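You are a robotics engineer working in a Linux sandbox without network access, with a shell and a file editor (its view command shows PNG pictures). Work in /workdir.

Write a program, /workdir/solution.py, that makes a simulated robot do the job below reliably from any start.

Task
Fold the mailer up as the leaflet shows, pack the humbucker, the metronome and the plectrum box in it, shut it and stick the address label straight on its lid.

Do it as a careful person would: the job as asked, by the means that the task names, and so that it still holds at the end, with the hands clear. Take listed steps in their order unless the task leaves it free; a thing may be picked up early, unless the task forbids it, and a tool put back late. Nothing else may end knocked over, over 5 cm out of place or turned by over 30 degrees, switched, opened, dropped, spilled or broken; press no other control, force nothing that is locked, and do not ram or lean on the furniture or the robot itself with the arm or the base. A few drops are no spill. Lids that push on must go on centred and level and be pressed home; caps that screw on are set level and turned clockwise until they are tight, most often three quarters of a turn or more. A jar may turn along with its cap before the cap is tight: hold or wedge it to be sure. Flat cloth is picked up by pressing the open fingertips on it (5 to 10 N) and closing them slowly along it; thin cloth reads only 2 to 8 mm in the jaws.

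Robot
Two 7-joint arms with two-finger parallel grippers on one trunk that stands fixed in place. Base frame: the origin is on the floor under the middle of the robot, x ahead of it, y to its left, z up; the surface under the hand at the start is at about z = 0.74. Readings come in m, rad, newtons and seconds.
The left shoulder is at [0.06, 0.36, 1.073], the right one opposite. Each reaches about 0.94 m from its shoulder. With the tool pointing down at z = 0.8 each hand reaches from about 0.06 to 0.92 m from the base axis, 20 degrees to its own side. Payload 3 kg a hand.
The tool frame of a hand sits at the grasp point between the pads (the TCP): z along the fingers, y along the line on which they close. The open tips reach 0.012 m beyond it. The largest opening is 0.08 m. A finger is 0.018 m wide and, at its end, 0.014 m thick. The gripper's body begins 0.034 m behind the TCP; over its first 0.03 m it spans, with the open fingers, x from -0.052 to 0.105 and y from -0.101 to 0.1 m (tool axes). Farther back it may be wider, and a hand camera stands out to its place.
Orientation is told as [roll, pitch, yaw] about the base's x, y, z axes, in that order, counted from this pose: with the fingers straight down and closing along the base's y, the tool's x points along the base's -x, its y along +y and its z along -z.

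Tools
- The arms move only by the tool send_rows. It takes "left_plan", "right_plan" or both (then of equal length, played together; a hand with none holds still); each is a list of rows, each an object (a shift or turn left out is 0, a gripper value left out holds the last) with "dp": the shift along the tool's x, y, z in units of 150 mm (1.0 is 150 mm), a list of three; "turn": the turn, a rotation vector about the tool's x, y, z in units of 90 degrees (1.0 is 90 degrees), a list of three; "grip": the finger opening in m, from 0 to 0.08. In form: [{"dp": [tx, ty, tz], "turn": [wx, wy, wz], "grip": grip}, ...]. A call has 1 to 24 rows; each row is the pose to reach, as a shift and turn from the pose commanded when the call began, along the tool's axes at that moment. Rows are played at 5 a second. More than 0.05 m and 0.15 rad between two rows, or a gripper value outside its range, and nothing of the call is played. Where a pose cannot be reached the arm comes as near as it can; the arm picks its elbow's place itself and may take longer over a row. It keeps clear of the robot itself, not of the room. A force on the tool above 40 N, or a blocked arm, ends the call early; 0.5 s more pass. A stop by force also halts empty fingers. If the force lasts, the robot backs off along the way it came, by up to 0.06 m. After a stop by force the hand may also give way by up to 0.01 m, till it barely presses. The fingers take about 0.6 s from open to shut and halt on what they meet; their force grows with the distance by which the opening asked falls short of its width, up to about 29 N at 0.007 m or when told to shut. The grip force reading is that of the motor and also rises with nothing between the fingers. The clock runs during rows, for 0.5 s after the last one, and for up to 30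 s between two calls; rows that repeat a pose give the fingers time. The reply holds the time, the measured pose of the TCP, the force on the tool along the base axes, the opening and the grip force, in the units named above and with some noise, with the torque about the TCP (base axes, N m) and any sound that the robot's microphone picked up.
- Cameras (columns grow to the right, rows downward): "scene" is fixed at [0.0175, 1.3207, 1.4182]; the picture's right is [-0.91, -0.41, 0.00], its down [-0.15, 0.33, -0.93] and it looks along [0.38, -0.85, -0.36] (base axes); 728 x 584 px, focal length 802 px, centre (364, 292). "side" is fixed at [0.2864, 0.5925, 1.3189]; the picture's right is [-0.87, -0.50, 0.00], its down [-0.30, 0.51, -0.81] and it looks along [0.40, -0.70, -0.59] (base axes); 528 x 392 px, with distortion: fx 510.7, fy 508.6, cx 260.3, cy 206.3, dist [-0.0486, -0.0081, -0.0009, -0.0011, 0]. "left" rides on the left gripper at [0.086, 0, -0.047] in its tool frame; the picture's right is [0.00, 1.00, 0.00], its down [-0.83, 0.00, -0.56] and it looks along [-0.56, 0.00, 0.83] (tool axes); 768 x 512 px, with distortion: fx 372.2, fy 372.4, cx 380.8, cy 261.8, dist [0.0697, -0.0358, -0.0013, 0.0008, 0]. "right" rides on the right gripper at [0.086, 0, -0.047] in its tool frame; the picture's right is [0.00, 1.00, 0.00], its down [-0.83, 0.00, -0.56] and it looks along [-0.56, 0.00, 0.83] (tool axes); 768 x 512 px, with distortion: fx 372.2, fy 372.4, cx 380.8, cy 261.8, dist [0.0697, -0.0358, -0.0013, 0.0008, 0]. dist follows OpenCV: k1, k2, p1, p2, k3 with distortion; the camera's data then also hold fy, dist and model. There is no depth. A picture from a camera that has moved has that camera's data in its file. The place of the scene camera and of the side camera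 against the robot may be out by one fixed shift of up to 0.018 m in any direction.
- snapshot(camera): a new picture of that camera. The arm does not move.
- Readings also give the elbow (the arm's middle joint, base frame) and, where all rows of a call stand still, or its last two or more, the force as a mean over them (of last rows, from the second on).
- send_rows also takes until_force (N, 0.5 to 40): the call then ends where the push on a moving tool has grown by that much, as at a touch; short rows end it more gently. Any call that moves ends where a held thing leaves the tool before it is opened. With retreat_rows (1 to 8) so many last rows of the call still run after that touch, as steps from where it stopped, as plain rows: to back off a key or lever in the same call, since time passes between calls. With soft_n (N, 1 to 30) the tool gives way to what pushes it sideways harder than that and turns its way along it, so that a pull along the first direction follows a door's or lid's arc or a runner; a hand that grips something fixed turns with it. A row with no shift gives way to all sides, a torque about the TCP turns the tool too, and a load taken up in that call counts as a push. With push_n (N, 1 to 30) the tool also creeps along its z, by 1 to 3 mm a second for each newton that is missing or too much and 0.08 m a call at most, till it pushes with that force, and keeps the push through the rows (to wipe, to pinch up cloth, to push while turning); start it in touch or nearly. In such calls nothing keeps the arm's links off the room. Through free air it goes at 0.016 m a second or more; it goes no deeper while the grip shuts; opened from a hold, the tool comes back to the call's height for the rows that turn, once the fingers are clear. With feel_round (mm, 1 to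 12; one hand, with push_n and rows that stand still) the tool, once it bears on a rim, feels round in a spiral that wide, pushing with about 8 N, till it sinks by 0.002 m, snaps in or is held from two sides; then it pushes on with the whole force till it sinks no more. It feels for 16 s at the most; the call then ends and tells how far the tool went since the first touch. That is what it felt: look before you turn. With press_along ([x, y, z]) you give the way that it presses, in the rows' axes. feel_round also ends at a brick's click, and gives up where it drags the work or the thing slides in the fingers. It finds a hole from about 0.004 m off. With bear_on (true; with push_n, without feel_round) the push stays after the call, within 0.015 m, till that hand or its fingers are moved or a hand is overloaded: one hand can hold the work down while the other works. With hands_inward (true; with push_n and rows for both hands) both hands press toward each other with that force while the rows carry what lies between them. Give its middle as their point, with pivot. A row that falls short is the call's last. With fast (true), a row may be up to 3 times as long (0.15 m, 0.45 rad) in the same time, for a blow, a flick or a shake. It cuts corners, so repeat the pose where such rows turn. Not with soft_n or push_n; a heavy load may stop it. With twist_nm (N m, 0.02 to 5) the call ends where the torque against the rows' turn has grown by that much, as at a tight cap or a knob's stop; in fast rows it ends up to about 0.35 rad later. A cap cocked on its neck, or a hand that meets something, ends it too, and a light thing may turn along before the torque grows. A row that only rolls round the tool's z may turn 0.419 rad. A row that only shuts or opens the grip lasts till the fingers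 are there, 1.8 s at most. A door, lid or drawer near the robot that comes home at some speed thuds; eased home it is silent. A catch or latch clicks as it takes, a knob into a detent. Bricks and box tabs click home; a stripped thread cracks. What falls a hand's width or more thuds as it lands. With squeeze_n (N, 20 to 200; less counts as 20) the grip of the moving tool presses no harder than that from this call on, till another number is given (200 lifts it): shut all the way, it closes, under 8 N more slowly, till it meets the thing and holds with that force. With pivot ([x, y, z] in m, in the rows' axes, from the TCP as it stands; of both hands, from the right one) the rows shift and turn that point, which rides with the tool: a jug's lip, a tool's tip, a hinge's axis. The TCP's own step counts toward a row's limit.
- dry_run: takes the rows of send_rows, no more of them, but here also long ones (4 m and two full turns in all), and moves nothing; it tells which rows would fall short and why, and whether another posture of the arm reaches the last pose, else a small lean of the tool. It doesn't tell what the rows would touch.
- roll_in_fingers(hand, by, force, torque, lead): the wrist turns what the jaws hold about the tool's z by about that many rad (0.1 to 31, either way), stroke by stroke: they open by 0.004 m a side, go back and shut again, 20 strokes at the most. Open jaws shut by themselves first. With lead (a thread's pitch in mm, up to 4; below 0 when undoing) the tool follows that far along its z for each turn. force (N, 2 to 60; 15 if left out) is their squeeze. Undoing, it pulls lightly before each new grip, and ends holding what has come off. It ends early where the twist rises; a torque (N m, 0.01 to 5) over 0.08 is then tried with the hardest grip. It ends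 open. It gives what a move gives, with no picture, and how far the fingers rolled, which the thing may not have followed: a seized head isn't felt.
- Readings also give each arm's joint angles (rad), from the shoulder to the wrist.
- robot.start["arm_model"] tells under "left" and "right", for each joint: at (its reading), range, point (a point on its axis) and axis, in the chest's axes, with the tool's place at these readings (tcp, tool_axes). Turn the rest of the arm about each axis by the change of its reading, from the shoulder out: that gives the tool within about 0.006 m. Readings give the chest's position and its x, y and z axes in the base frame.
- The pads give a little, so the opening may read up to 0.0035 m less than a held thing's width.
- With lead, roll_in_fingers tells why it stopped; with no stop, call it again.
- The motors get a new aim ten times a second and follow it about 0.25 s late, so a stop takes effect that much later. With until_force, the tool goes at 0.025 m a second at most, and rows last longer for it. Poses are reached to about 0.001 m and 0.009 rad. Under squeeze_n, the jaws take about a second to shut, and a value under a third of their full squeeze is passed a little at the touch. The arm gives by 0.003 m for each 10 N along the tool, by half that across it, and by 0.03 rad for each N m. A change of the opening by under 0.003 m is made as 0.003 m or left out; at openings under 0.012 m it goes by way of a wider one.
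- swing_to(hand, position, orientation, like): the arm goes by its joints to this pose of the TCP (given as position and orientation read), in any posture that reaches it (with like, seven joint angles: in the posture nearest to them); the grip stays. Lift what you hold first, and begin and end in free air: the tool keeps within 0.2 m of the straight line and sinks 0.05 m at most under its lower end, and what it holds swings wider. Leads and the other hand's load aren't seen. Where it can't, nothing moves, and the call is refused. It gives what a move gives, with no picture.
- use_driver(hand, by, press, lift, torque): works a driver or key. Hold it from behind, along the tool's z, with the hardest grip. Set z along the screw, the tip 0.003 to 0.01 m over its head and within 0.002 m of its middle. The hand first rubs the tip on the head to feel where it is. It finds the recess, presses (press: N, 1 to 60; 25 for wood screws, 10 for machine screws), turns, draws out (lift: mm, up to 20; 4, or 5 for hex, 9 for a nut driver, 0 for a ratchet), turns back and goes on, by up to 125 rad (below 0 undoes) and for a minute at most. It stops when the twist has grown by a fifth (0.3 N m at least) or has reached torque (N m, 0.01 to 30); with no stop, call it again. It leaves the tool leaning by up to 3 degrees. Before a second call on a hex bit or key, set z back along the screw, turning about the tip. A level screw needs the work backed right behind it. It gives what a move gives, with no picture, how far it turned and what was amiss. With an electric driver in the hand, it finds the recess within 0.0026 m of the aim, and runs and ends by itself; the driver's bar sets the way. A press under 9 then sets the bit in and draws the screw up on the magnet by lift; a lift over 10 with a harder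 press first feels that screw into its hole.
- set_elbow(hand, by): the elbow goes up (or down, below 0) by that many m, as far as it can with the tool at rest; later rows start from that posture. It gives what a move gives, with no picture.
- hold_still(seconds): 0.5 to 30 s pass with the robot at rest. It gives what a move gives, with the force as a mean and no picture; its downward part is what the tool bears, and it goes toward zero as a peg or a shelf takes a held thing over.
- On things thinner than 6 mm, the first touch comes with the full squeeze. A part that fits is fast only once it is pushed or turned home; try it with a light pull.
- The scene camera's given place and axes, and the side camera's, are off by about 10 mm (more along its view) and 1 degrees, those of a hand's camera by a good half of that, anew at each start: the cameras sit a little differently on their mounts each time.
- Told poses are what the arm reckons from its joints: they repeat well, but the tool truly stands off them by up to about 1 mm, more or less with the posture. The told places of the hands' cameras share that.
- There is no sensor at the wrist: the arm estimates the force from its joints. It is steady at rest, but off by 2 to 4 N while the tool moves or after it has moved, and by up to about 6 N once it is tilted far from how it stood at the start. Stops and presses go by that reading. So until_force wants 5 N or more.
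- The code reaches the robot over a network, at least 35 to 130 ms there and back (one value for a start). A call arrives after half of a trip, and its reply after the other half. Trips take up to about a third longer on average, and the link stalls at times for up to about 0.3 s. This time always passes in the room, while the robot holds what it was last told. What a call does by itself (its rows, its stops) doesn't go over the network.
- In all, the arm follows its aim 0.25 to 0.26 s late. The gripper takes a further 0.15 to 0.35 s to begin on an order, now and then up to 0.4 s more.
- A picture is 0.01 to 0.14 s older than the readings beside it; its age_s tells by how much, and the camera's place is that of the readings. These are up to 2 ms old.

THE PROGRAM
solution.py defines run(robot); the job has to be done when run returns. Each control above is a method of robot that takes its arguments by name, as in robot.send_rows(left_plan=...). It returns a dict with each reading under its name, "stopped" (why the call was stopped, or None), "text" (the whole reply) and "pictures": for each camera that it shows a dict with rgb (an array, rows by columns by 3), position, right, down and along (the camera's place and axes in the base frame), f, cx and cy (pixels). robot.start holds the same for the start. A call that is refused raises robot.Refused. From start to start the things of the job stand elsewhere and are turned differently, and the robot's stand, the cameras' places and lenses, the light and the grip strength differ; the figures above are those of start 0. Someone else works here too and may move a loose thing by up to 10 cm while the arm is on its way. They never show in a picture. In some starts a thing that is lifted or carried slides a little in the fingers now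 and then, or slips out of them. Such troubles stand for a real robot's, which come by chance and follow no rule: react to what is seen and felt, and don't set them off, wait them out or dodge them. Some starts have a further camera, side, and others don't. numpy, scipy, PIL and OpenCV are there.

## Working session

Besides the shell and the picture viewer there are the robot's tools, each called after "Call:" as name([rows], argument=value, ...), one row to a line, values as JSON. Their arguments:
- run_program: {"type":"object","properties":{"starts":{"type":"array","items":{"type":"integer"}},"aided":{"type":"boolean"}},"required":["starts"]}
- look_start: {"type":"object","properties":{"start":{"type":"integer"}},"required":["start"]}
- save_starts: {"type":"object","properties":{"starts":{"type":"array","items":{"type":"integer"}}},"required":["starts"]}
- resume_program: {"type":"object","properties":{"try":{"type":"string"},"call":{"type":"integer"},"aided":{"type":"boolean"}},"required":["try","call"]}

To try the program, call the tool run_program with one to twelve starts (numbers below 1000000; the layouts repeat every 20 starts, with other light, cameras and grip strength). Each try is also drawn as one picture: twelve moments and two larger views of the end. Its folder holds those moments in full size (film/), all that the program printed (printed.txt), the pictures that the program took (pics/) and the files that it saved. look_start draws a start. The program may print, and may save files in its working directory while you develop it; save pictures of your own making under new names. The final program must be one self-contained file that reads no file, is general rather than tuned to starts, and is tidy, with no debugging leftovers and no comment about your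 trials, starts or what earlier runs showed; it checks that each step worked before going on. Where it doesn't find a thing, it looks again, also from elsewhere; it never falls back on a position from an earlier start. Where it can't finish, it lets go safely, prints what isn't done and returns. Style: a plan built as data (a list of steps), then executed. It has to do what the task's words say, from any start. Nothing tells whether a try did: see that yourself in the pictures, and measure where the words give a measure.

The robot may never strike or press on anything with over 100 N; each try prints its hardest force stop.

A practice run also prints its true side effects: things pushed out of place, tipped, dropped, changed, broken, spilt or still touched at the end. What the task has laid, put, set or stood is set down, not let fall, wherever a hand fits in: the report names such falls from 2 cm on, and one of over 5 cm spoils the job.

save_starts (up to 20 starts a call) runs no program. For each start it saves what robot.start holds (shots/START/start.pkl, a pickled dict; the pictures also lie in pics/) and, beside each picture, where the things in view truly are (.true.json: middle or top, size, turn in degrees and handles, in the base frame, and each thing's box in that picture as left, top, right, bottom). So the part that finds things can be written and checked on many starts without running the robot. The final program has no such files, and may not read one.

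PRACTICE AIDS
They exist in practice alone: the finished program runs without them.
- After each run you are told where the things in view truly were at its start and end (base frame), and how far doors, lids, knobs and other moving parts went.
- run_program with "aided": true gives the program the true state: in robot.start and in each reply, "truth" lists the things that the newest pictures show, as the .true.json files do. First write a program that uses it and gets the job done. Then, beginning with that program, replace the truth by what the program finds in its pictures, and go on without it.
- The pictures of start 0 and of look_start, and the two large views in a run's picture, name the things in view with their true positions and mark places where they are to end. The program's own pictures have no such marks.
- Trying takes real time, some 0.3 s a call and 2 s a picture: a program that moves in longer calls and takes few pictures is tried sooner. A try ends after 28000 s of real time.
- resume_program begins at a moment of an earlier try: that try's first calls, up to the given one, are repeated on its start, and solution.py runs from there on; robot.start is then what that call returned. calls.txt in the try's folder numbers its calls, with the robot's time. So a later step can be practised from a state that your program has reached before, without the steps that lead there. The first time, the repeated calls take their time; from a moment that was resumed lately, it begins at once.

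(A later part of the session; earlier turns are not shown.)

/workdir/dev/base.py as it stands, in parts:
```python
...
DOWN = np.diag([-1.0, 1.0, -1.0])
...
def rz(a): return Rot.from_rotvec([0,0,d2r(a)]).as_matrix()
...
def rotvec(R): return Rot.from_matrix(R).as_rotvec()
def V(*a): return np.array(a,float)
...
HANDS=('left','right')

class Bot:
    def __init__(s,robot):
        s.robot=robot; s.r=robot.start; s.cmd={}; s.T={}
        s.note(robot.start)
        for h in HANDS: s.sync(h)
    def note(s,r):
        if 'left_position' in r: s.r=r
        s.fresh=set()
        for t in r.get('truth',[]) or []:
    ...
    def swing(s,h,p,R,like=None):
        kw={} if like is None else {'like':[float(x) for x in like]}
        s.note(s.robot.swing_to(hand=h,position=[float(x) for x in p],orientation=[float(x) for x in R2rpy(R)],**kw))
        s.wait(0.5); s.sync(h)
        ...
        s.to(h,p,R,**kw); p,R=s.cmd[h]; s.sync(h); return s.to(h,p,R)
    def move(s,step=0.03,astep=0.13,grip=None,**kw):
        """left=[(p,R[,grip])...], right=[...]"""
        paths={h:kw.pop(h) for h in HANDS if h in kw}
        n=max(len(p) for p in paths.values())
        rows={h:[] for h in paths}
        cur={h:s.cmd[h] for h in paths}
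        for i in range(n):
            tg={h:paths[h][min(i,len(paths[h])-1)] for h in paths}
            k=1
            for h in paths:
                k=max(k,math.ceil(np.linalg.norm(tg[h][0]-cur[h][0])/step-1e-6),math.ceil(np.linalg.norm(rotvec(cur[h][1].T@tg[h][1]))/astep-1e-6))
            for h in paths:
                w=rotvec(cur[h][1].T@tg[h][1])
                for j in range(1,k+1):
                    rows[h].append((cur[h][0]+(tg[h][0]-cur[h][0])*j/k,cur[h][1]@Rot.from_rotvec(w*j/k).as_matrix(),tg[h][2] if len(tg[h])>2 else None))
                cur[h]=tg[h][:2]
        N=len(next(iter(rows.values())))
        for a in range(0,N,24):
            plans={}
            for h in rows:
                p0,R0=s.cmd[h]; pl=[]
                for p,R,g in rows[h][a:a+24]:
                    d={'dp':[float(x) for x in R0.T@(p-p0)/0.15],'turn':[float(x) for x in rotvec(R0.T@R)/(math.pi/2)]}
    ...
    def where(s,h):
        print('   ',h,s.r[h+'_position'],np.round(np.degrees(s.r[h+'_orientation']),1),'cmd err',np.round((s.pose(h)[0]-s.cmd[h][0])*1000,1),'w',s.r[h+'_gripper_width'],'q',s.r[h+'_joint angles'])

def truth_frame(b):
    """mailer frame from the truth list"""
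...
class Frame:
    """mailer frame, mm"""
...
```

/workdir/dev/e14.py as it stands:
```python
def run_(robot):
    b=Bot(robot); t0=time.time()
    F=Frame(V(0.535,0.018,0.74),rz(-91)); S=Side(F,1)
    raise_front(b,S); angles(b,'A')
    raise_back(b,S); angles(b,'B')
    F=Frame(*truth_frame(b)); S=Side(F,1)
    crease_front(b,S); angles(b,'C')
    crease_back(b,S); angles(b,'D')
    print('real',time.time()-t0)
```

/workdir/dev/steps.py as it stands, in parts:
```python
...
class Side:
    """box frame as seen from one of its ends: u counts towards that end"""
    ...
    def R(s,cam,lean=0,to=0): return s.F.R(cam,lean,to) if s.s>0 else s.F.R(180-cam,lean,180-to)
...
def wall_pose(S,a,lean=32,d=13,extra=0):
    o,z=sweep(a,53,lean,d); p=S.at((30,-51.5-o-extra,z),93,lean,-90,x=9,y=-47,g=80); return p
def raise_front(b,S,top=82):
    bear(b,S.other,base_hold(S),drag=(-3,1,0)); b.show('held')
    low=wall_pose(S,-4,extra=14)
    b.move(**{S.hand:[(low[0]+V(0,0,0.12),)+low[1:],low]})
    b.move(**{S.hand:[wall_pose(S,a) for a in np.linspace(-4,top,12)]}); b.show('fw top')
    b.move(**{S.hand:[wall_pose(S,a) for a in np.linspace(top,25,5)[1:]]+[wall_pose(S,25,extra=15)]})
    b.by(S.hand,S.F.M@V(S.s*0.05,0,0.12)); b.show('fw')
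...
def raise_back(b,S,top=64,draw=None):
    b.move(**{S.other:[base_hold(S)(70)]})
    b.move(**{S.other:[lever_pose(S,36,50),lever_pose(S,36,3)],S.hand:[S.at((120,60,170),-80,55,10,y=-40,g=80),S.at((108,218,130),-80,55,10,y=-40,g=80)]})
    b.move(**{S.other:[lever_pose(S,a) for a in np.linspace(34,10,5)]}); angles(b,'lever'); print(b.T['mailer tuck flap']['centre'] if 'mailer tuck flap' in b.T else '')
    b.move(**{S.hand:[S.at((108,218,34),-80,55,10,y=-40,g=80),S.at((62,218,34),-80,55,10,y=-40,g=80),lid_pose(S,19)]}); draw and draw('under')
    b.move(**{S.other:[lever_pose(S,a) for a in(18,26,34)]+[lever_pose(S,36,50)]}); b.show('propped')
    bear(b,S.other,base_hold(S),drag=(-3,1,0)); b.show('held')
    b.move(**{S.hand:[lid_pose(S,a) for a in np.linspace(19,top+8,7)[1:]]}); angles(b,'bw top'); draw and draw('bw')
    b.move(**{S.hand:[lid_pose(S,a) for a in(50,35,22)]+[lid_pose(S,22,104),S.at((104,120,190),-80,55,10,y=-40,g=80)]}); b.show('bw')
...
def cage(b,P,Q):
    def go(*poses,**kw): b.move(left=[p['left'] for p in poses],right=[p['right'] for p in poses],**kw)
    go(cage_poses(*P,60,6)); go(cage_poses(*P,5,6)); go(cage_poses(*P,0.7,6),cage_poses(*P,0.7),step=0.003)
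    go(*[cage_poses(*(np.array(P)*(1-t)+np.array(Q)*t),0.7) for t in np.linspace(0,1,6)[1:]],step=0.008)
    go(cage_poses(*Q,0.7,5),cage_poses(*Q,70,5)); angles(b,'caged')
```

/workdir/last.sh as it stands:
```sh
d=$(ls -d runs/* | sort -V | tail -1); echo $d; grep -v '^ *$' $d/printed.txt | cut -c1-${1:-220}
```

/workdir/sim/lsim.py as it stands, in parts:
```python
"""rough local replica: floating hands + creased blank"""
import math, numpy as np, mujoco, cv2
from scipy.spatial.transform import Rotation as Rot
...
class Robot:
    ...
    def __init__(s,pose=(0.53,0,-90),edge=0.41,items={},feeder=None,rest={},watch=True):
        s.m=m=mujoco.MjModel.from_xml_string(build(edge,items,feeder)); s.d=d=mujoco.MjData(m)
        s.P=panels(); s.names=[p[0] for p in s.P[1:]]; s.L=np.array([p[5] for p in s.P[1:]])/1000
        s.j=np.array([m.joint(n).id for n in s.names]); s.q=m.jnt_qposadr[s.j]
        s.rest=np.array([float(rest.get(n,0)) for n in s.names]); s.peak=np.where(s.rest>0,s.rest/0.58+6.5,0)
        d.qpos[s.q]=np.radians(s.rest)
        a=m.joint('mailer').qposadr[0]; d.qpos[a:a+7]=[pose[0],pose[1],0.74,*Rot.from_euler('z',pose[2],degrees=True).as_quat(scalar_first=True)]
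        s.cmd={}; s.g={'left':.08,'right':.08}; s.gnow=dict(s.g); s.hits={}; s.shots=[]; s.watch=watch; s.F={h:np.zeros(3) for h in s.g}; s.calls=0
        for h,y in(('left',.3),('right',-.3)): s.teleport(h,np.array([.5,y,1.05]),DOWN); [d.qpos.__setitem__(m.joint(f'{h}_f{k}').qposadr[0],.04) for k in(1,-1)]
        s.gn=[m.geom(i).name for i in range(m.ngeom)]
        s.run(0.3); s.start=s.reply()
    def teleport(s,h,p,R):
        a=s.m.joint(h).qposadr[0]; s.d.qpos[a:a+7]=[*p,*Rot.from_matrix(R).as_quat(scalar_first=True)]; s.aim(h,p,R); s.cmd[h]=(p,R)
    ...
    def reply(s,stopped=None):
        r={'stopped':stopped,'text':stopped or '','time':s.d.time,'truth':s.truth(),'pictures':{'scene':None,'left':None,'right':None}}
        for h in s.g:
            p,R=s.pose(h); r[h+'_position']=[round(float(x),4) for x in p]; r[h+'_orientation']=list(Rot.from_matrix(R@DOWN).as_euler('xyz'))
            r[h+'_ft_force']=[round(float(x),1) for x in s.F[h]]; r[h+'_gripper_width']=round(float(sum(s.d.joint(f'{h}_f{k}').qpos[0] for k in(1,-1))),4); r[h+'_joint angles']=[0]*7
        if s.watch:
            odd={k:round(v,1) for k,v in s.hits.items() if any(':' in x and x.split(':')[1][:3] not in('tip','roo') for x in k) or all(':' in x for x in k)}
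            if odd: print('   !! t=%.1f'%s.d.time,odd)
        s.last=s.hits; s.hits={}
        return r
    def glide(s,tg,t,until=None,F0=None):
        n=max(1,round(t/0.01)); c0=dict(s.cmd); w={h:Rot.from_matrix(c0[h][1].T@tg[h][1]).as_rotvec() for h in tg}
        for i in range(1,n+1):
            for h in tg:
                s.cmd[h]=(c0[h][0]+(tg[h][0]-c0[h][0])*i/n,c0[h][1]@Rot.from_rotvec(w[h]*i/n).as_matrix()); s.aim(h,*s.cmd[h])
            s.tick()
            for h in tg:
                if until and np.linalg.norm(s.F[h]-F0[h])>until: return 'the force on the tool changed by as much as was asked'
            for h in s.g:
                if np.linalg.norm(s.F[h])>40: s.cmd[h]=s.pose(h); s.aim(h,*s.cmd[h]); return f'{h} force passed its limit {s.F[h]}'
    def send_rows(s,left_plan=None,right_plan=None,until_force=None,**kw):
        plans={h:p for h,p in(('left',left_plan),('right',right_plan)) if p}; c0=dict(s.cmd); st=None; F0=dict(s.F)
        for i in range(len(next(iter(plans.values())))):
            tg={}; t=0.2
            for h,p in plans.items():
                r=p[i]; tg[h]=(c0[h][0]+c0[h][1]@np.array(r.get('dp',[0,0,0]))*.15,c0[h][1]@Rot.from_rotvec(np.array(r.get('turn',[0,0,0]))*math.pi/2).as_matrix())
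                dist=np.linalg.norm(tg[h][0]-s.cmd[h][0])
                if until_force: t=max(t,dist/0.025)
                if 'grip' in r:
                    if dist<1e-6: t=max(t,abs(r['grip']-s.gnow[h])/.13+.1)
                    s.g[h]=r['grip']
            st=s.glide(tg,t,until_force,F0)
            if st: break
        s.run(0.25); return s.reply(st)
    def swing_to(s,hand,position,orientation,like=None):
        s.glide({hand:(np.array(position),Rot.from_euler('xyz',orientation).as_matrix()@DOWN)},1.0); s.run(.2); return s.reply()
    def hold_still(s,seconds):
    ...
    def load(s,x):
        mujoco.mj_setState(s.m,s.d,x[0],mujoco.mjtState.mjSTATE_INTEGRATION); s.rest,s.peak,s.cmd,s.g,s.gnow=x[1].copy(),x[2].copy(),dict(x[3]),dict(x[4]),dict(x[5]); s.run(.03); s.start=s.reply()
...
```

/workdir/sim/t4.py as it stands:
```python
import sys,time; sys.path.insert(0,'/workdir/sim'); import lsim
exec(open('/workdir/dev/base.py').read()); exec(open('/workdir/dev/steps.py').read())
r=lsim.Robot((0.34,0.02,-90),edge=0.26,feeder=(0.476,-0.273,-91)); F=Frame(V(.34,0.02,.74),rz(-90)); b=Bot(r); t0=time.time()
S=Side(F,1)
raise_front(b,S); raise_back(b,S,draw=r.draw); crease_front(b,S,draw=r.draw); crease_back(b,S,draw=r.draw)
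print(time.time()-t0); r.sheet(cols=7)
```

Call:
resume_program(try="020_start1", call=10, aided=true)

```text
start 1: the program ran to its end; ended at 64 s after 25 calls; force stops 0; side effects: po mailer is still touched; po mailer front is still touched; po mailer right front ear is still touched; po mailer left side is still touched; picture: runs/022_start1/film.png
truly, at the start (base frame, m): mailer middle [0.521, -0.018, 0.741], turned -91.0 degrees; humbucker middle [0.586, 0.333, 0.75], turned 125.0 degrees; mailer inside top [0.525, -0.018, 0.743], turned -91.0 degrees; metronome middle [0.635, 0.217, 0.749], turned 26.0 degrees; plectrum box middle [0.737, 0.342, 0.749], turned 141.0 degrees; address label middle [0.647, -0.33, 0.816], turned -109.0 degrees; power lead middle [0.575, 0.472, 0.742]; power plug middle [0.687, 0.451, 0.745], turned 90.0 degrees; power plug middle [0.687, 0.493, 0.745], turned 90.0 degrees; patch lead middle [0.573, 0.558, 0.743]; patch plug middle [0.694, 0.537, 0.746], turned 90.0 degrees; mailer right back ear middle [0.594, -0.137, 0.741], turned to 0.0 degrees (shut 90.0, open 0.0); mailer right wall top middle [0.517, -0.172, 0.741], turned to 0.0 degrees (shut 90.0, open 0.0); mailer right inner wall middle [0.516, -0.201, 0.741], turned to 0.0 degrees (shut 90.0, open 0.0); mailer right lid wing middle [0.673, -0.128, 0.741], turned to 0.0 degrees (shut 90.0, open 0.0); patch plug middle [0.694, 0.579, 0.746], turned 90.0 degrees
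truly, at the end (base frame, m): mailer middle [0.537, 0.018, 0.741], turned -90.0 degrees; humbucker middle [0.586, 0.333, 0.75], turned 125.0 degrees; mailer inside top [0.541, 0.018, 0.743], turned -90.0 degrees; metronome middle [0.635, 0.218, 0.749], turned 26.0 degrees; plectrum box middle [0.737, 0.342, 0.749], turned 141.0 degrees; address label middle [0.647, -0.33, 0.816], turned -109.0 degrees; mailer right front ear middle [0.492, -0.099, 0.766], turned to 8.6 degrees (shut 90.0, open 0.0); mailer front wall middle [0.49, 0.018, 0.767], turned to 98.6 degrees (shut 90.0, open 0.0); mailer left outer wall middle [0.538, 0.143, 0.742], turned to 0.0 degrees (shut 90.0, open 0.0); mailer left front ear middle [0.49, 0.135, 0.766], turned to 0.0 degrees (shut 90.0, open 0.0); mailer right outer wall middle [0.537, -0.107, 0.742], turned to 0.0 degrees (shut 90.0, open 0.0); mailer back wall middle [0.612, 0.017, 0.753], turned to 26.5 degrees (shut 90.0, open 0.0); mailer left wall top middle [0.538, 0.173, 0.742], turned to 0.0 degrees (shut 90.0, open 0.0); mailer left back ear middle [0.612, 0.135, 0.753], turned to 0.0 degrees (shut 90.0, open 0.0); mailer right wall top middle [0.536, -0.137, 0.742], turned to 0.1 degrees (shut 90.0, open 0.0); mailer right inner wall middle [0.536, -0.166, 0.742], turned to -0.0 degrees (shut 90.0, open 0.0)
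truly, parts that move: mailer right back ear turns from 90 (shut) to 0 (open) degrees: 0 at the start, 0 to 0 on the way, 0 at the end; mailer right wall top turns from 90 (shut) to 0 (open) degrees: 0 at the start, 0 to 0.1 on the way, 0.1 at the end; mailer right inner wall turns from 90 (shut) to 0 (open) degrees: 0 at the start, 0 to 0 on the way, -0 at the end; mailer right lid wing turns from 90 (shut) to 0 (open) degrees: 0 at the start, 0 to 0 on the way, 0 at the end; mailer left inner wall turns from 90 (shut) to 0 (open) degrees: 0 at the start, 0 to 0 on the way, -0 at the end; mailer left wall top turns from 90 (shut) to 0 (open) degrees: 0 at the start, 0 to 0 on the way, 0 at the end; mailer left outer wall turns from 90 (shut) to 0 (open) degrees: -0 at the start, -0 to 0.6 on the way, 0 at the end; mailer left back ear turns from 90 (shut) to 0 (open) degrees: 0 at the start, 0 to 0 on the way, 0 at the end
```

```bash
cd /workdir; ./last.sh
```

```text
runs/022_start1
[17.0] held:  | [0.535, 0.018, 0.741] -91.0 t0 | FL [-2.2, 1.5, 16.4] FR [-1.2, 1.7, 0.3]
[28.9] fw top: FW=77 RFE=10 | [0.536, 0.017, 0.741] -90.0 t0 | FL [-0.3, 0.5, 16.0] FR [-5.3, -0.8, -0.1]
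[32.0] fw: FW=36 | [0.536, 0.017, 0.741] -90.0 t0 | FL [-0.5, 1.3, 16.2] FR [0.9, 0.5, 1.0]
[32.0] A: FW=36 | [0.536, 0.017, 0.741] -90.0 t0 | FL [-0.5, 1.3, 16.2] FR [0.9, 0.5, 1.0]
[41.8] lever: FW=22 | [0.536, 0.017, 0.753] -90.0 t13 | FL [0.5, 1.3, 2.1] FR [-0.4, -0.3, -1.0]
[0.758, 0.016, 0.804]
[45.3] propped: FW=27 | [0.536, 0.017, 0.752] -91.0 t12 | FL [0.4, 2.7, 1.5] FR [-1.1, 0.4, -1.7]
[48.6] held: BW=13 FW=27 L=9 | [0.537, 0.018, 0.741] -91.0 t0 | FL [1.5, -0.5, 20.9] FR [-1.3, 0.6, -3.1]
[50.3] bw top: BW=64 FW=27 L=10 | [0.537, 0.018, 0.741] -91.0 t0 | FL [2.3, -0.7, 19.1] FR [1.4, 0.7, -2.2]
[54.0] bw: BW=26 FW=27 | [0.537, 0.018, 0.741] -91.0 t0 | FL [1.4, -0.1, 21.3] FR [-0.8, -0.4, -0.2]
[54.0] B: BW=26 FW=27 | [0.537, 0.018, 0.741] -91.0 t0 | FL [1.4, -0.1, 21.3] FR [-0.8, -0.4, -0.2]
   >> ['right hand out of reach, approached as far as the arm can: row 9 (row 9: the arm would meet the other arm; short by 0.006 m and 0.0 rad)']
    left [0.5293, 0.0705, 0.7573] [ 0.1 21.4 -0.8] cmd err [ 4.2 -0.6  8. ] w 0.0779 q [0.368, 0.696, 0.145, 1.904, 0.098, 0.883, 0.407]
    right [0.4777, -0.0582, 0.7887] [   1.7   32.  -177.1] cmd err [-25.    0.9  13.8] w 0.0796 q [1.515, 0.77, -0.592, 2.135, 2.182, -0.122, 2.019]
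[63.7] abort: BW=26 FW=99 RFE=9 | [0.537, 0.018, 0.741] -90.0 t0 | FL [3.3, 0.0, 19.9] FR [-3.9, 0.7, 1.1]
```

```bash
cd /workdir; grep -v '^ *$' runs/019_start1/printed.txt | cut -c1-420; python3 - <<'E'
import pickle,numpy as np
np.set_printoptions(precision=4,suppress=True)
st=pickle.load(open('shots/1/start.pkl','rb'))
for h in('left','right'):
    m=st['arm_model'][h]; print(h,m)
E
```

```text
(-90, 0, 0) (-90, 0, 0) 0 0 
     left hand would fall short: row 17, 18, 19, 20, 21, 22, 23 (row 17: the arm would meet the other arm; short by 0.011 m and 0.0 rad; another posture of the arm reaches the last pose)
(0, 0, 0) (-90, 0, 0) 0 0 
     left hand would fall short: row 16, 17, 18, 19, 20, 21, 22, 23 (row 16: the arm would meet the other arm; short by 0.006 m and 0.0 rad; another posture of the arm reaches the last pose)
(-90, 0, 0) (180, 0, 0) 0 0 
     left hand would fall short: row 16, 17, 18, 19, 20, 21, 22, 23 (row 16: the arm would meet the other arm; short by 0.009 m and 0.0 rad; another posture of the arm reaches the last pose)
(0, 0, 0) (180, 0, 0) 0 0 
     left hand would fall short: row 17, 18, 19, 20, 21, 22, 23 (row 17: the arm would meet the other arm; short by 0.011 m and 0.0 rad; another posture of the arm reaches the last pose)
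(0, 20, 0) (180, 20, 180) 0 0 
     every row is in reach
(0, 20, 0) (-90, 0, 0) 0 0 
     left hand would fall short: row 20, 21, 22, 23 (row 20: the arm would meet the other arm; short by 0.012 m and 0.0 rad; another posture of the arm reaches the last pose)
(-90, 0, 0) (-90, 0, 0) 50 0 
     left hand would fall short: row 18, 19, 20, 21, 22, 23 (row 18: the arm would meet the other arm; short by 0.012 m and 0.0 rad; another posture of the arm reaches the last pose)
(-90, 0, 0) (-90, 0, 0) 100 0 
     left hand would fall short: row 21, 22, 23 (row 21: the arm would meet the other arm; short by 0.011 m and 0.0 rad; another posture of the arm reaches the last pose)
(-90, 0, 0) (-90, 0, 0) -100 0 
     left hand would fall short: row 16, 17, 18, 19, 20, 21, 22, 23 (row 16: the arm would meet the other arm; short by 0.011 m and 0.0 rad; another posture of the arm reaches the last pose)
(-90, 0, 0) (-90, 0, 0) 150 0 
     left hand would fall short: row 21, 22, 23 (row 21: joint 1 at its end (1 is at the shoulder); short by 0.011 m and 0.0 rad; another posture of the arm reaches the last pose)
(-90, 0, 0) (-90, 0, 0) 0 100 
     left hand would fall short: row 12, 13, 14, 15, 16, 17, 18, 19, 20, 21, 22, 23 (row 12: the arm would meet the other arm; short by 0.009 m and 0.0 rad; another posture of the arm reaches the last pose)
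(0, 20, 0) (-90, 0, 0) 80 0 
     left hand would fall short: row 23 (row 23: the arm would meet the other arm; short by 0.008 m and 0.0 rad; another posture of the arm reaches the last pose)
(0, 20, 0) (-90, 0, 0) 30 30 
     left hand would fall short: row 19, 20, 21, 22, 23 (row 19: the arm would meet the other arm; short by 0.012 m and 0.0 rad; another posture of the arm reaches the last pose)
(-90, 20, 0) (-90, 20, 180) 0 0 
     every row is in reach
real 21.144798040390015
left {'at': [-0.05864, -0.0363, -0.00628, 2.35201, -0.00052, 0.82589, -0.06283], 'range': [[-2.86234, 2.86234], [-1.72788, 1.72788], [-2.86234, 2.86234], [0.10472, 3.03687], [-2.86234, 2.86234], [-0.57596, 3.12414], [-3.64774, 2.07694]], 'point': [[0.06, 0.36, 0.0], [0.06, 0.36, 0.0], [0.0486, 0.3593, 0.3158], [0.1308, 0.3647, 0.3188], [0.4683, 0.3866, 0.1191], [0.4683, 0.3866, 0.1191], [0.5561, 0.3923, 0.0121]], 'axis': [[0.0, 0.0, -1.0], [-0.0587, 0.9983, 0.0], [0.0362, 0.0021, -0.9993], [-0.065, 0.9979, -0.0002], [-0.7336, -0.0476, 0.6779], [-0.0646, 0.9979, 0.0002], [0.0001, -0.0001, 1.0]], 'slides': [False, False, False, False, False, False, False], 'tcp': [0.5561, 0.3923, -0.0879], 'tool_axes': [[-1.0, -0.0019, 0.0001], [-0.0019, 1.0, 0.0001], [-0.0001, 0.0001, -1.0]]}
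right {'at': [0.2337, 0.07819, 0.08465, 2.00608, -0.00733, 1.05784, 0.32271], 'range': [[-2.86234, 2.86234], [-1.72788, 1.72788], [-2.86234, 2.86234], [0.10472, 3.03687], [-2.86234, 2.86234], [-0.57596, 3.12414], [-3.64774, 2.07694]], 'point': [[0.06, -0.36, 0.0], [0.06, -0.36, 0.0], [0.084, -0.3543, 0.315], [0.1621, -0.3285, 0.3086], [0.5181, -0.2105, 0.192], [0.5181, -0.2105, 0.192], [0.6016, -0.1826, 0.0849]], 'axis': [[0.0, 0.0, 1.0], [-0.2316, 0.9728, 0.0], [0.076, 0.0181, 0.9969], [-0.3128, 0.9498, 0.0066], [0.8265, 0.2756, -0.4909], [-0.3163, 0.9487, 0.0002], [-0.0002, 0.0002, -1.0]], 'slides': [False, False, False, False, False, False, False], 'tcp': [0.6016, -0.1826, -0.0151], 'tool_axes': [[-1.0, 0.0008, 0.0002], [0.0008, 1.0, 0.0002], [-0.0002, 0.0002, -1.0]]}
```

View /workdir/runs/022_start1/film/11_64s.png

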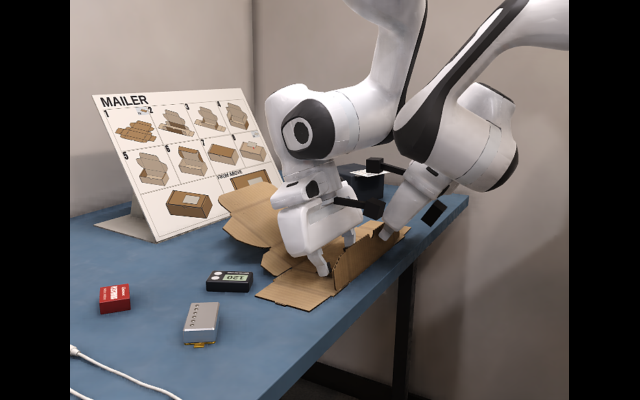

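```bash
cd /workdir; python3 - <<'E'
s=open('dev/base.py').read()
s=s.replace('''class Bot:''','''def split(R,h):
    """lean vector and heading of the tool, the heading within the wrist's range"""
    z=-R[:,2]; ax=V(-z[1],z[0],0); n=np.linalg.norm(ax); t=ax/n*math.atan2(n,z[2]) if n>1e-9 else ax
    Y=Rot.from_rotvec(-t).as_matrix()@R@DOWN; k=1 if h=='right' else -1
    return np.append(t,k*((k*math.atan2(Y[1,0],Y[0,0])+2.2)%(2*math.pi)-2.2))
def join(x): return Rot.from_rotvec(x[:3]).as_matrix()@rz(math.degrees(x[3]))@DOWN
class Bot:''')
s=s.replace("math.ceil(np.linalg.norm(rotvec(cur[h][1].T@tg[h][1]))/astep-1e-6))","math.ceil(max(np.linalg.norm(split(tg[h][1],h)-split(cur[h][1],h)),np.linalg.norm(rotvec(cur[h][1].T@tg[h][1])))/astep-1e-6))")
s=s.replace("w=rotvec(cur[h][1].T@tg[h][1])\n","w0=split(cur[h][1],h); w=split(tg[h][1],h)-w0\n").replace("cur[h][1]@Rot.from_rotvec(w*j/k).as_matrix(),tg","join(w0+w*j/k),tg")
s=s.replace("astep=0.13","astep=0.12")
open('dev/base.py','w').write(s)
s=open('dev/steps.py').read()
s=s.replace("z),93,lean,-90","z),90,lean,-90").replace("np.linspace(34,10,5)","np.linspace(34,17,4)").replace("for a in(18,26,34)]","for a in(24,30,34)]")
open('dev/steps.py','w').write(s)
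E
cat dev/base.py dev/steps.py dev/e14.py > solution.py;  timeout 500 python3 sim/t4.py 2>&1 | tail -16
```

```text
[5.0] held:  | [0.34, 0.02, 0.7414] -90.0 t0 | FL [6.5, -2.6, 22.5] FR [0.0, 0.0, 0.0]
[14.3] fw top: FW=78 RFE=5 | [0.34, 0.02, 0.7414] -89.9 t0 | FL [4.2, -1.6, 22.5] FR [-6.4, -0.5, 0.0]
[16.8] fw: FW=37 | [0.34, 0.0201, 0.7414] -89.9 t0 | FL [3.7, -1.4, 22.6] FR [0.0, 0.0, 0.0]
[25.9] lever: FW=29 | [0.3386, 0.02, 0.7522] -89.9 t12 | FL [-0.5, 0.0, 1.1] FR [0.0, 0.0, 0.0]
[np.float64(0.5698), np.float64(0.0203), np.float64(0.7962)]
[28.8] propped: FW=37 | [0.3389, 0.0201, 0.7516] -89.9 t11 | FL [0.0, 0.0, 0.0] FR [0.1, -0.0, -0.2]
[31.7] held: BW=13 FW=37 L=8 | [0.3398, 0.0201, 0.7415] -90.0 t0 | FL [7.2, -2.7, 22.8] FR [-0.0, -0.1, -1.3]
[33.1] bw top: BW=63 FW=37 L=12 TF=2 | [0.3397, 0.0202, 0.7415] -90.0 t0 | FL [6.4, -2.5, 22.9] FR [1.2, -0.0, -1.0]
[36.4] bw: BW=27 FW=37 L=3 | [0.3396, 0.0202, 0.7414] -90.0 t0 | FL [5.4, -2.0, 22.6] FR [0.0, 0.0, 0.0]
[46.6] fw top: BW=27 FW=136 L=3 | [0.3398, 0.0202, 0.7414] -89.8 t0 | FL [3.5, -1.2, 22.6] FR [-5.7, -0.1, 4.4]
[48.9] fw: BW=27 FW=76 L=3 | [0.3398, 0.0202, 0.7414] -89.8 t0 | FL [3.1, -1.0, 22.6] FR [0.0, 0.0, 0.0]
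[54.6] held: BW=27 FW=76 L=3 | [0.3398, 0.0202, 0.7414] -89.8 t0 | FL [0.1, -0.8, 21.7] FR [0.0, 0.0, 0.0]
[66.3] bw top: BW=130 FW=76 L=27 TF=2 | [0.3371, 0.0201, 0.7415] -90.6 t0 | FL [-0.6, 0.2, 22.7] FR [0.4, 0.1, 1.2]
[68.5] bw: BW=76 FW=76 L=13 | [0.3371, 0.0202, 0.7414] -90.6 t0 | FL [-0.2, 0.1, 21.6] FR [0.0, 0.0, 0.0]
[69.6] free: BW=76 FW=76 L=13 | [0.3371, 0.0202, 0.7414] -90.6 t0 | FL [0.0, 0.0, 0.0] FR [0.0, 0.0, 0.0]
27.152602672576904
```

Call:
resume_program(try="020_start1", call=10, aided=true)

```text
start 1: the program ran to its end; ended at 36 s after 11 calls; force stops 0; side effects: none; picture: runs/023_start1/film.png
truly, at the start (base frame, m): mailer middle [0.521, -0.018, 0.741], turned -91.0 degrees; humbucker middle [0.586, 0.333, 0.75], turned 125.0 degrees; mailer inside top [0.525, -0.018, 0.743], turned -91.0 degrees; metronome middle [0.635, 0.217, 0.749], turned 26.0 degrees; plectrum box middle [0.737, 0.342, 0.749], turned 141.0 degrees; address label middle [0.647, -0.33, 0.816], turned -109.0 degrees; power lead middle [0.575, 0.472, 0.742]; power plug middle [0.687, 0.451, 0.745], turned 90.0 degrees; power plug middle [0.687, 0.493, 0.745], turned 90.0 degrees; patch lead middle [0.573, 0.558, 0.743]; patch plug middle [0.694, 0.537, 0.746], turned 90.0 degrees; mailer right back ear middle [0.594, -0.137, 0.741], turned to 0.0 degrees (shut 90.0, open 0.0); mailer right wall top middle [0.517, -0.172, 0.741], turned to 0.0 degrees (shut 90.0, open 0.0); mailer right inner wall middle [0.516, -0.201, 0.741], turned to 0.0 degrees (shut 90.0, open 0.0); mailer right lid wing middle [0.673, -0.128, 0.741], turned to 0.0 degrees (shut 90.0, open 0.0); patch plug middle [0.694, 0.579, 0.746], turned 90.0 degrees
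truly, at the end (base frame, m): mailer middle [0.536, 0.017, 0.742], turned -90.0 degrees; humbucker middle [0.586, 0.333, 0.75], turned 125.0 degrees; mailer inside top [0.54, 0.017, 0.743], turned -90.0 degrees; metronome middle [0.635, 0.218, 0.749], turned 26.0 degrees; plectrum box middle [0.737, 0.342, 0.749], turned 141.0 degrees; address label middle [0.647, -0.33, 0.816], turned -109.0 degrees; mailer front wall middle [0.463, 0.018, 0.757], turned to 36.3 degrees (shut 90.0, open 0.0); mailer left front ear middle [0.465, 0.135, 0.756], turned to 0.0 degrees (shut 90.0, open 0.0); mailer left outer wall middle [0.537, 0.142, 0.742], turned to 0.0 degrees (shut 90.0, open 0.0); mailer left wall top middle [0.537, 0.172, 0.742], turned to 0.0 degrees (shut 90.0, open 0.0); mailer right front ear middle [0.463, -0.099, 0.756], turned to 0.3 degrees (shut 90.0, open 0.0); mailer back wall middle [0.614, 0.017, 0.742], turned to 0.0 degrees (shut 90.0, open 0.0); mailer left inner wall middle [0.537, 0.201, 0.742], turned to 0.0 degrees (shut 90.0, open 0.0); mailer left back ear middle [0.613, 0.134, 0.742], turned to 0.0 degrees (shut 90.0, open 0.0); mailer right outer wall middle [0.535, -0.108, 0.742], turned to 0.0 degrees (shut 90.0, open 0.0); mailer right wall top middle [0.534, -0.137, 0.742], turned to 0.1 degrees (shut 90.0, open 0.0)
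truly, parts that move: mailer right back ear turns from 90 (shut) to 0 (open) degrees: 0 at the start, 0 to 0 on the way, 0 at the end; mailer right wall top turns from 90 (shut) to 0 (open) degrees: 0 at the start, 0 to 0.1 on the way, 0.1 at the end; mailer right inner wall turns from 90 (shut) to 0 (open) degrees: 0 at the start, 0 to 0 on the way, -0 at the end; mailer right lid wing turns from 90 (shut) to 0 (open) degrees: 0 at the start, 0 to 0 on the way, 0 at the end; mailer right front ear turns from 90 (shut) to 0 (open) degrees: -0 at the start, -0 to 0.3 on the way, 0.3 at the end; mailer left back ear turns from 90 (shut) to 0 (open) degrees: 0 at the start, 0 to 0 on the way, 0 at the end; mailer left wall top turns from 90 (shut) to 0 (open) degrees: 0 at the start, 0 to 0 on the way, 0 at the end; mailer left inner wall turns from 90 (shut) to 0 (open) degrees: 0 at the start, 0 to 0 on the way, 0 at the end
```

```bash
cd /workdir; ./last.sh
```

```text
runs/023_start1
[17.0] held:  | [0.535, 0.018, 0.741] -91.0 t0 | FL [-2.2, 1.5, 16.4] FR [-1.2, 1.7, 0.3]
[27.2] fw top: FW=77 | [0.536, 0.017, 0.741] -90.0 t0 | FL [-0.8, -0.1, 15.6] FR [-6.5, 0.1, 1.7]
[30.3] fw: FW=36 | [0.536, 0.017, 0.741] -90.0 t0 | FL [-0.5, 0.6, 14.9] FR [-1.2, -0.7, -0.2]
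[30.3] A: FW=36 | [0.536, 0.017, 0.741] -90.0 t0 | FL [-0.5, 0.6, 14.9] FR [-1.2, -0.7, -0.2]
   >> ['the right forearm leant on something, up to 27 N', 'stopped in row 17 (right hand): the arm was blocked (forearm on something outside); the commanded pose is now the measured one']
    left [0.4806, 0.0694, 0.8329] [-0.1 10.1 -1.1] cmd err [29.5 -0.3 -2.1] w 0.0298 q [0.426, 0.367, 0.155, 2.25, 0.063, 0.681, 0.504]
    right [0.5075, -0.0838, 0.9177] [ -8.5 -29.8  88.6] cmd err [-63.3   8.1 -23.9] w 0.0796 q [-0.853, 0.478, 1.267, 2.546, -0.215, 0.108, -0.995]
[36.2] abort: FW=36 | [0.536, 0.017, 0.742] -90.0 t0 | FL [-0.4, 1.4, 0.9] FR [-0.7, -0.1, -0.7]
```

View /workdir/runs/023_start1/film.png

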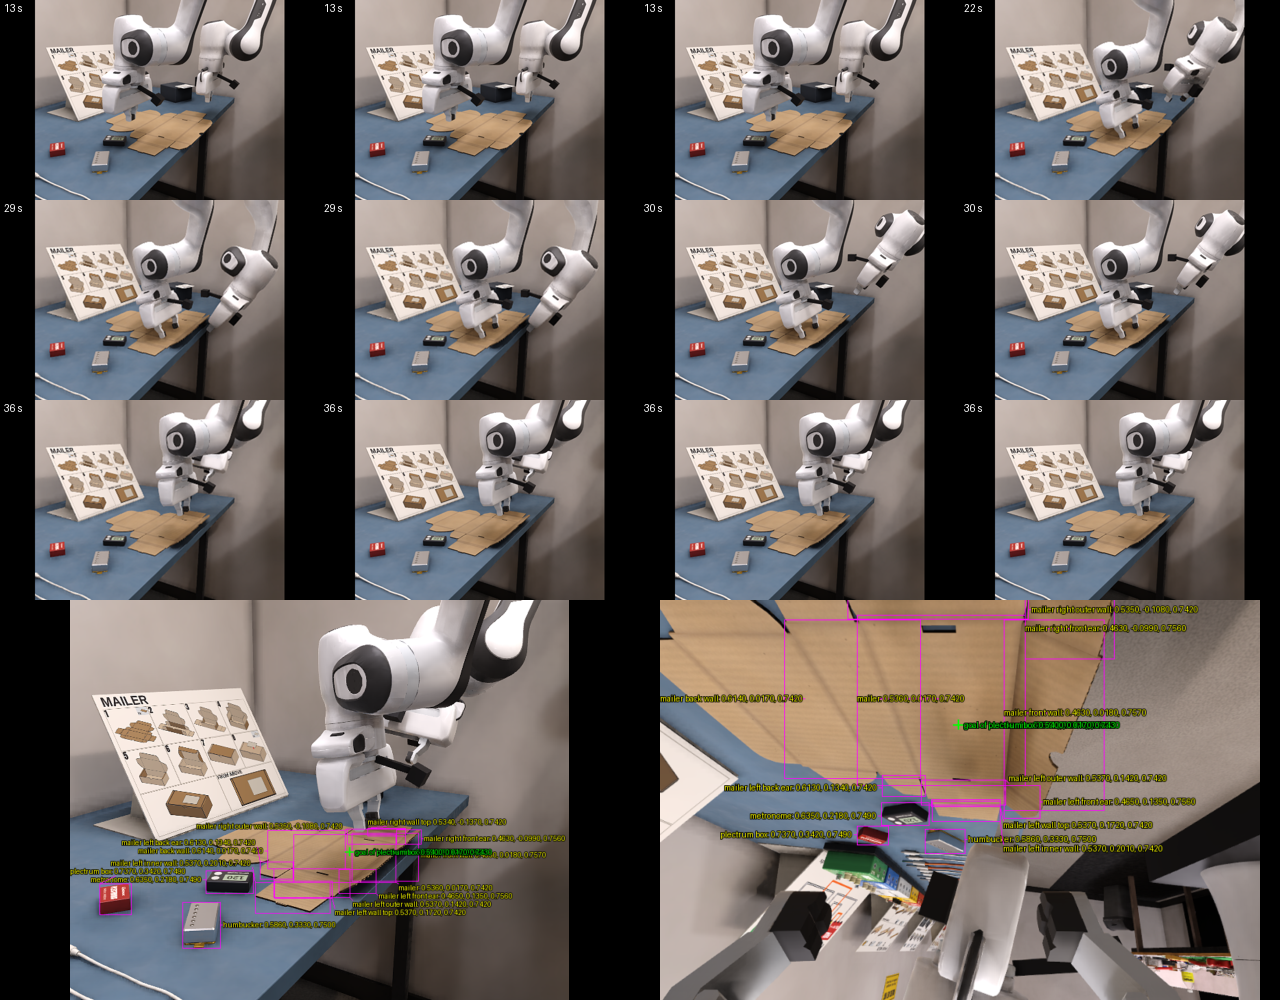

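```bash
cd /workdir; cat dev/camutil.py; cat > sim/kin.py <<'E'
import pickle, numpy as np
from scipy.spatial.transform import Rotation as Rot
_st=pickle.load(open('/workdir/shots/1/start.pkl','rb')); CHEST=np.array([0,0,1.073])
M={h:{k:np.array(v,float) for k,v in _st['arm_model'][h].items()} for h in('left','right')}
def rod(w):
    a=np.linalg.norm(w)
    if a<1e-12: return np.eye(3)
    k=w/a; K=np.array([[0,-k[2],k[1]],[k[2],0,-k[0]],[-k[1],k[0],0]]); return np.eye(3)+np.sin(a)*K+(1-np.cos(a))*K@K
def fk(h,q):
    m=M[h]; R=np.eye(3); t=CHEST.copy(); P=[];A=[]
    for i in range(7):
        p=R@m['point'][i]+t; a=R@m['axis'][i]; a=a/np.linalg.norm(a); P.append(p);A.append(a)
        Q=rod(a*(q[i]-m['at'][i])); R=Q@R; t=Q@(t-p)+p
    return R@m['tcp']+t,R@m['tool_axes'].T,np.array(P),np.array(A)
def jac(h,q):
    p,R,P,A=fk(h,q); return p,R,np.vstack([np.cross(A,p-P).T,A.T])
def ik(h,q,p,R,n=12):
    q=np.array(q,float); lo,hi=M[h]['range'].T
    for _ in range(n):
        p0,R0,J=jac(h,q); e=np.r_[p-p0,Rot.from_matrix(R@R0.T).as_rotvec()]
        if np.abs(e).max()<1e-4: break
        dq=J.T@np.linalg.solve(J@J.T+1e-4*np.eye(6),e); s=((q+dq<lo)|(q+dq>hi))
        if s.any(): J[:,s]=0; dq=J.T@np.linalg.solve(J@J.T+1e-4*np.eye(6),e)
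        q=np.clip(q+dq,lo,hi)
    return q,np.abs(e).max()
E
python3 - <<'E'
import sys; sys.path.insert(0,'sim'); from kin import *
np.set_printoptions(precision=3,suppress=True)
p,R,P,A=fk('right',[-0.853, 0.478, 1.267, 2.546, -0.215, 0.108, -0.995]); print(p); print(P)
E
cat runs/022_start1/calls.txt | tail -30; python3 - <<'E'
import cv2,numpy as np
ims=[cv2.resize(cv2.imread(f'/workdir/shots/{s}/pics/000_scene.png'),(400,300)) for s in range(20)]
for s,i in enumerate(ims): cv2.putText(i,str(s),(5,20),0,.7,(0,0,255),2)
cv2.imwrite('/workdir/v/a.png',np.vstack([np.hstack(ims[i:i+4]) for i in range(0,12,4)]))
E
```

```text
import json,numpy as np,cv2
def load(path):
    c=json.load(open(path[:-4]+'.json'))
    for k in ['position','right','down','along']: c[k]=np.array(c[k])
    c['rgb']=cv2.imread(path)[:,:,::-1].copy()
    return c
def project(c,P):
    d=np.asarray(P,float)-c['position']
    z=d@c['along'];x=d@c['right']/z;y=d@c['down']/z
    if 'dist' in c:
        k1,k2,p1,p2,k3=c['dist'];r2=x*x+y*y
        g=1+k1*r2+k2*r2*r2+k3*r2**3
        x,y=x*g+2*p1*x*y+p2*(r2+2*x*x),y*g+p1*(r2+2*y*y)+2*p2*x*y
    return np.stack([c['f']*x+c['cx'],c.get('fy',c['f'])*y+c['cy']],-1)
def rect(c,o,ex,ey,xr,yr,res):
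    xs=np.arange(xr[0],xr[1],res);ys=np.arange(yr[1],yr[0],-res)
    X,Y=np.meshgrid(xs,ys)
    P=np.array(o)+X[...,None]*ex+Y[...,None]*ey
    uv=project(c,P).astype(np.float32)
    return cv2.remap(c['rgb'],uv[...,0],uv[...,1],cv2.INTER_CUBIC)
[ 0.508 -0.084  0.918]
[[ 0.06  -0.36   1.073]
 [ 0.06  -0.36   1.073]
 [ 0.156 -0.469  1.354]
 [ 0.229 -0.434  1.342]
 [ 0.401 -0.219  1.062]
 [ 0.401 -0.219  1.062]
 [ 0.492 -0.132  1.004]]
6 7.9 s send_rows
7 9.4 s send_rows
8 11.9 s send_rows
9 13.3 s send_rows
10 13.3 s snapshot
11 15.5 s send_rows
12 17.0 s send_rows
13 24.3 s send_rows
14 25.6 s send_rows
15 28.9 s send_rows
16 30.4 s send_rows
17 32.0 s send_rows
18 32.0 s snapshot
19 33.1 s send_rows
20 38.5 s send_rows
21 40.2 s send_rows
22 41.8 s send_rows
23 41.8 s snapshot
24 43.8 s send_rows
25 45.3 s send_rows
26 47.0 s send_rows
27 48.6 s send_rows
28 50.3 s send_rows
29 50.3 s snapshot
30 54.0 s send_rows
31 54.1 s snapshot
32 59.4 s send_rows
33 60.8 s send_rows
34 63.7 s send_rows
35 63.7 s snapshot
```

View /workdir/v/a.png

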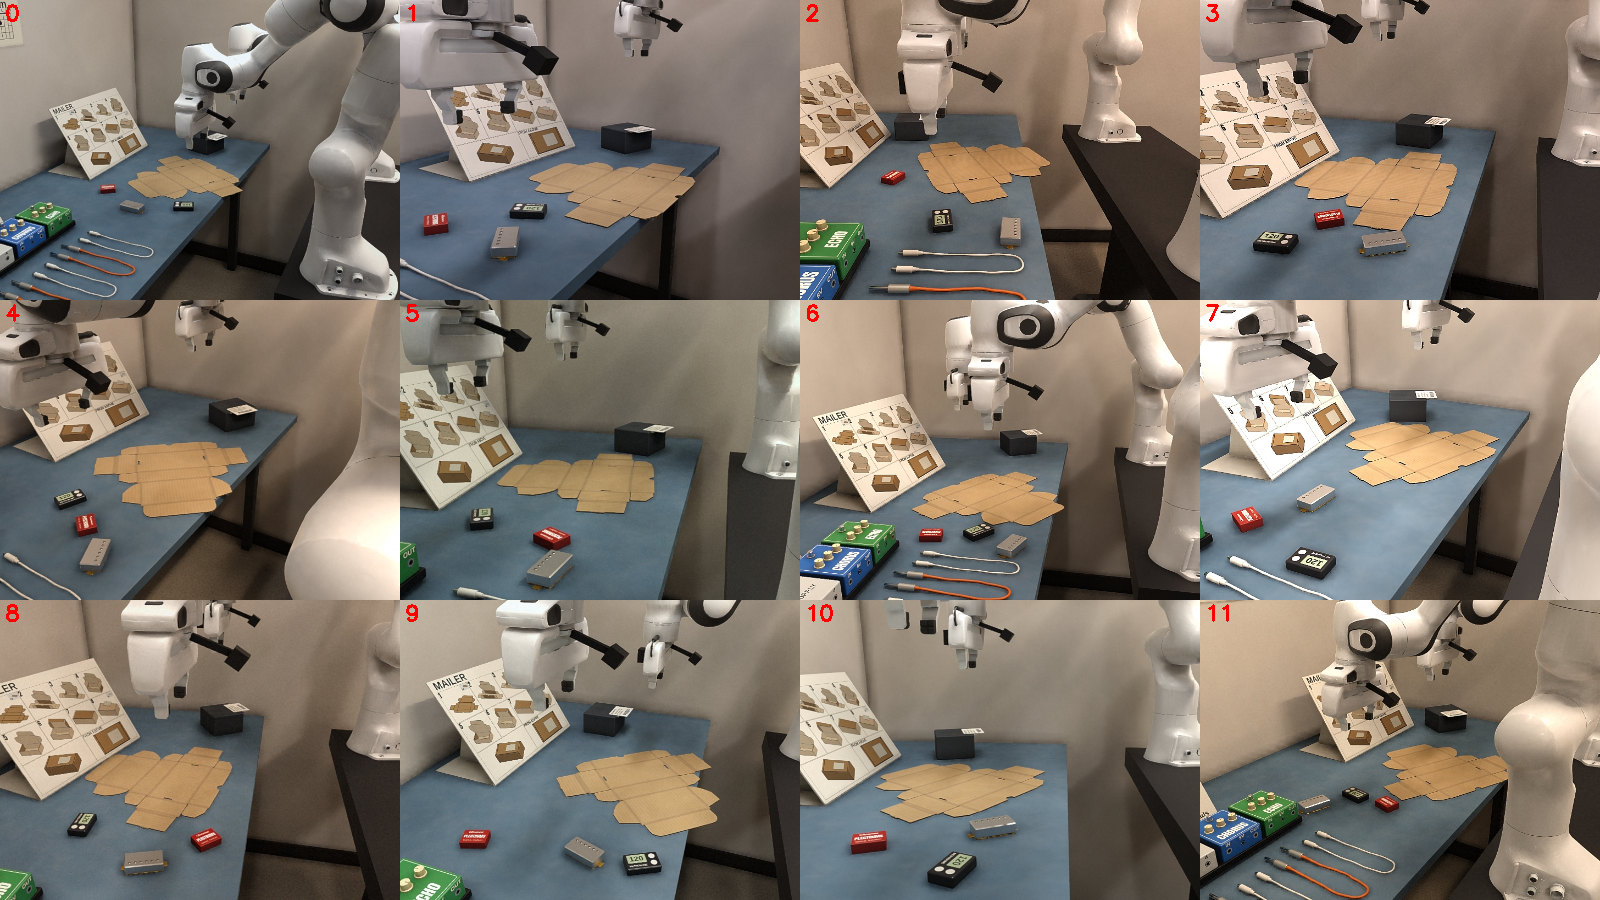

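```bash
cd /workdir; python3 - <<'E'
s=open('sim/lsim.py').read()
s=s.replace("import math, numpy as np, mujoco, cv2","import math, numpy as np, mujoco, cv2, kin")
s=s.replace("        s.gn=[m.geom(i).name for i in range(m.ngeom)]\n","        s.gn=[m.geom(i).name for i in range(m.ngeom)]\n        s.J={h:kin.ik(h,[.2,0,.1,2.2,0,.9,.3],*s.cmd[h],40)[0] for h in s.g}; s.arm={}\n")
s=s.replace("r[h+'_joint angles']=[0]*7","r[h+'_joint angles']=[round(float(x),3) for x in s.J[h]]")
s=s.replace("        s.last=s.hits; s.hits={}","        if s.watch and s.arm: print('   ?? t=%.1f'%s.d.time,s.arm)\n        s.last=s.hits; s.hits={}; s.arm={}")
s=s.replace("        for i in range(1,n+1):\n            for h in tg:\n                s.cmd","        s.joints(tg)\n        for i in range(1,n+1):\n            for h in tg:\n                s.cmd")
s=s.replace("    def send_rows(","""    def joints(s,tg):
        for h in tg:
            q0=s.J[h]; q,e=kin.ik(h,q0,*tg[h]); s.J[h]=q; lo,hi=kin.M[h]['range'].T; P=kin.fk(h,q)[2]
            if e>2e-3: s.arm[h+' reach']=round(float(e),3)
            k=np.minimum(q-lo,hi-q)
            if k.min()<.1: s.arm[f'{h} q{k.argmin()+1}']=round(float(q[k.argmin()]),2)
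            if h=='right' and P[:,1].min()<-.41: s.arm['elbow y']=min(s.arm.get('elbow y',0),round(float(P[:,1].min()),3))
        g=kin.apart(s.J['left'],s.J['right'])
        if g<.012: s.arm['apart']=min(s.arm.get('apart',1),round(float(g),3))
    def send_rows(""")
s=s.replace("        s.glide({hand:(np.array(position)","        if like is not None: s.J[hand]=np.array(like,float)\n        s.glide({hand:(np.array(position)")
open('sim/lsim.py','w').write(s)
E
cat >> sim/kin.py <<'E'
def balls(h,q):
    p,R,P,A=fk(h,q); z=R[:,2]; f=p-.1034*z
    B=[(f-z*t,.047) for t in(.02,.06,.1,.14)]+[(P[5]+A[5]*t,.055) for t in(-.03,0,.03)]+[(P[4]+(P[3]-P[4])*t,.055) for t in(.2,.4,.6,.8,1)]
    return np.array([b[0] for b in B]),np.array([b[1] for b in B])
def apart(ql,qr):
    a,ra=balls('left',ql); b,rb=balls('right',qr); return (np.linalg.norm(a[:,None]-b[None],axis=2)-ra[:,None]-rb[None]).min()
E
cat > sim/t5.py <<'E'
import sys,time; sys.path.insert(0,'/workdir/sim'); import lsim,kin
exec(open('/workdir/dev/base.py').read()); exec(open('/workdir/dev/steps.py').read())
print(kin.apart([0.368, 0.696, 0.145, 1.904, 0.098, 0.883, 0.407],[1.515, 0.77, -0.592, 2.135, 2.182, -0.122, 2.019]))
r=lsim.Robot((0.521,-0.018,-91.45),edge=0.455); b=Bot(r); t0=time.time()
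r.J={h:kin.M[h]['at'].copy() for h in HANDS}
b.swing('left',[0.55,0.2,0.95],DOWN); b.swing('right',[0.45,-0.2,0.95],DOWN)
cage(b,(0.521,-0.018,-91.45),(0.535,0.02,-90))
F=Frame(*truth_frame(b)); S=Side(F,1)
raise_front(b,S); b.where('left'); b.where('right'); raise_back(b,S);  b.where('left'); b.where('right')
E
python3 sim/t5.py
```

```text
0.06156695627646135
[10.3] caged:  | [0.5351, 0.0175, 0.7414] -90.6 t0 | FL [0.0, 0.0, 0.0] FR [0.0, 0.0, 0.0]Traceback (most recent call last):
  File "/workdir/sim/t5.py", line 8, in <module>
    F=Frame(*truth_frame(b)); S=Side(F,1)
             ~~~~~~~~~~~^^^
  File "<string>", line 103, in truth_frame
KeyError: 'pivot'
```

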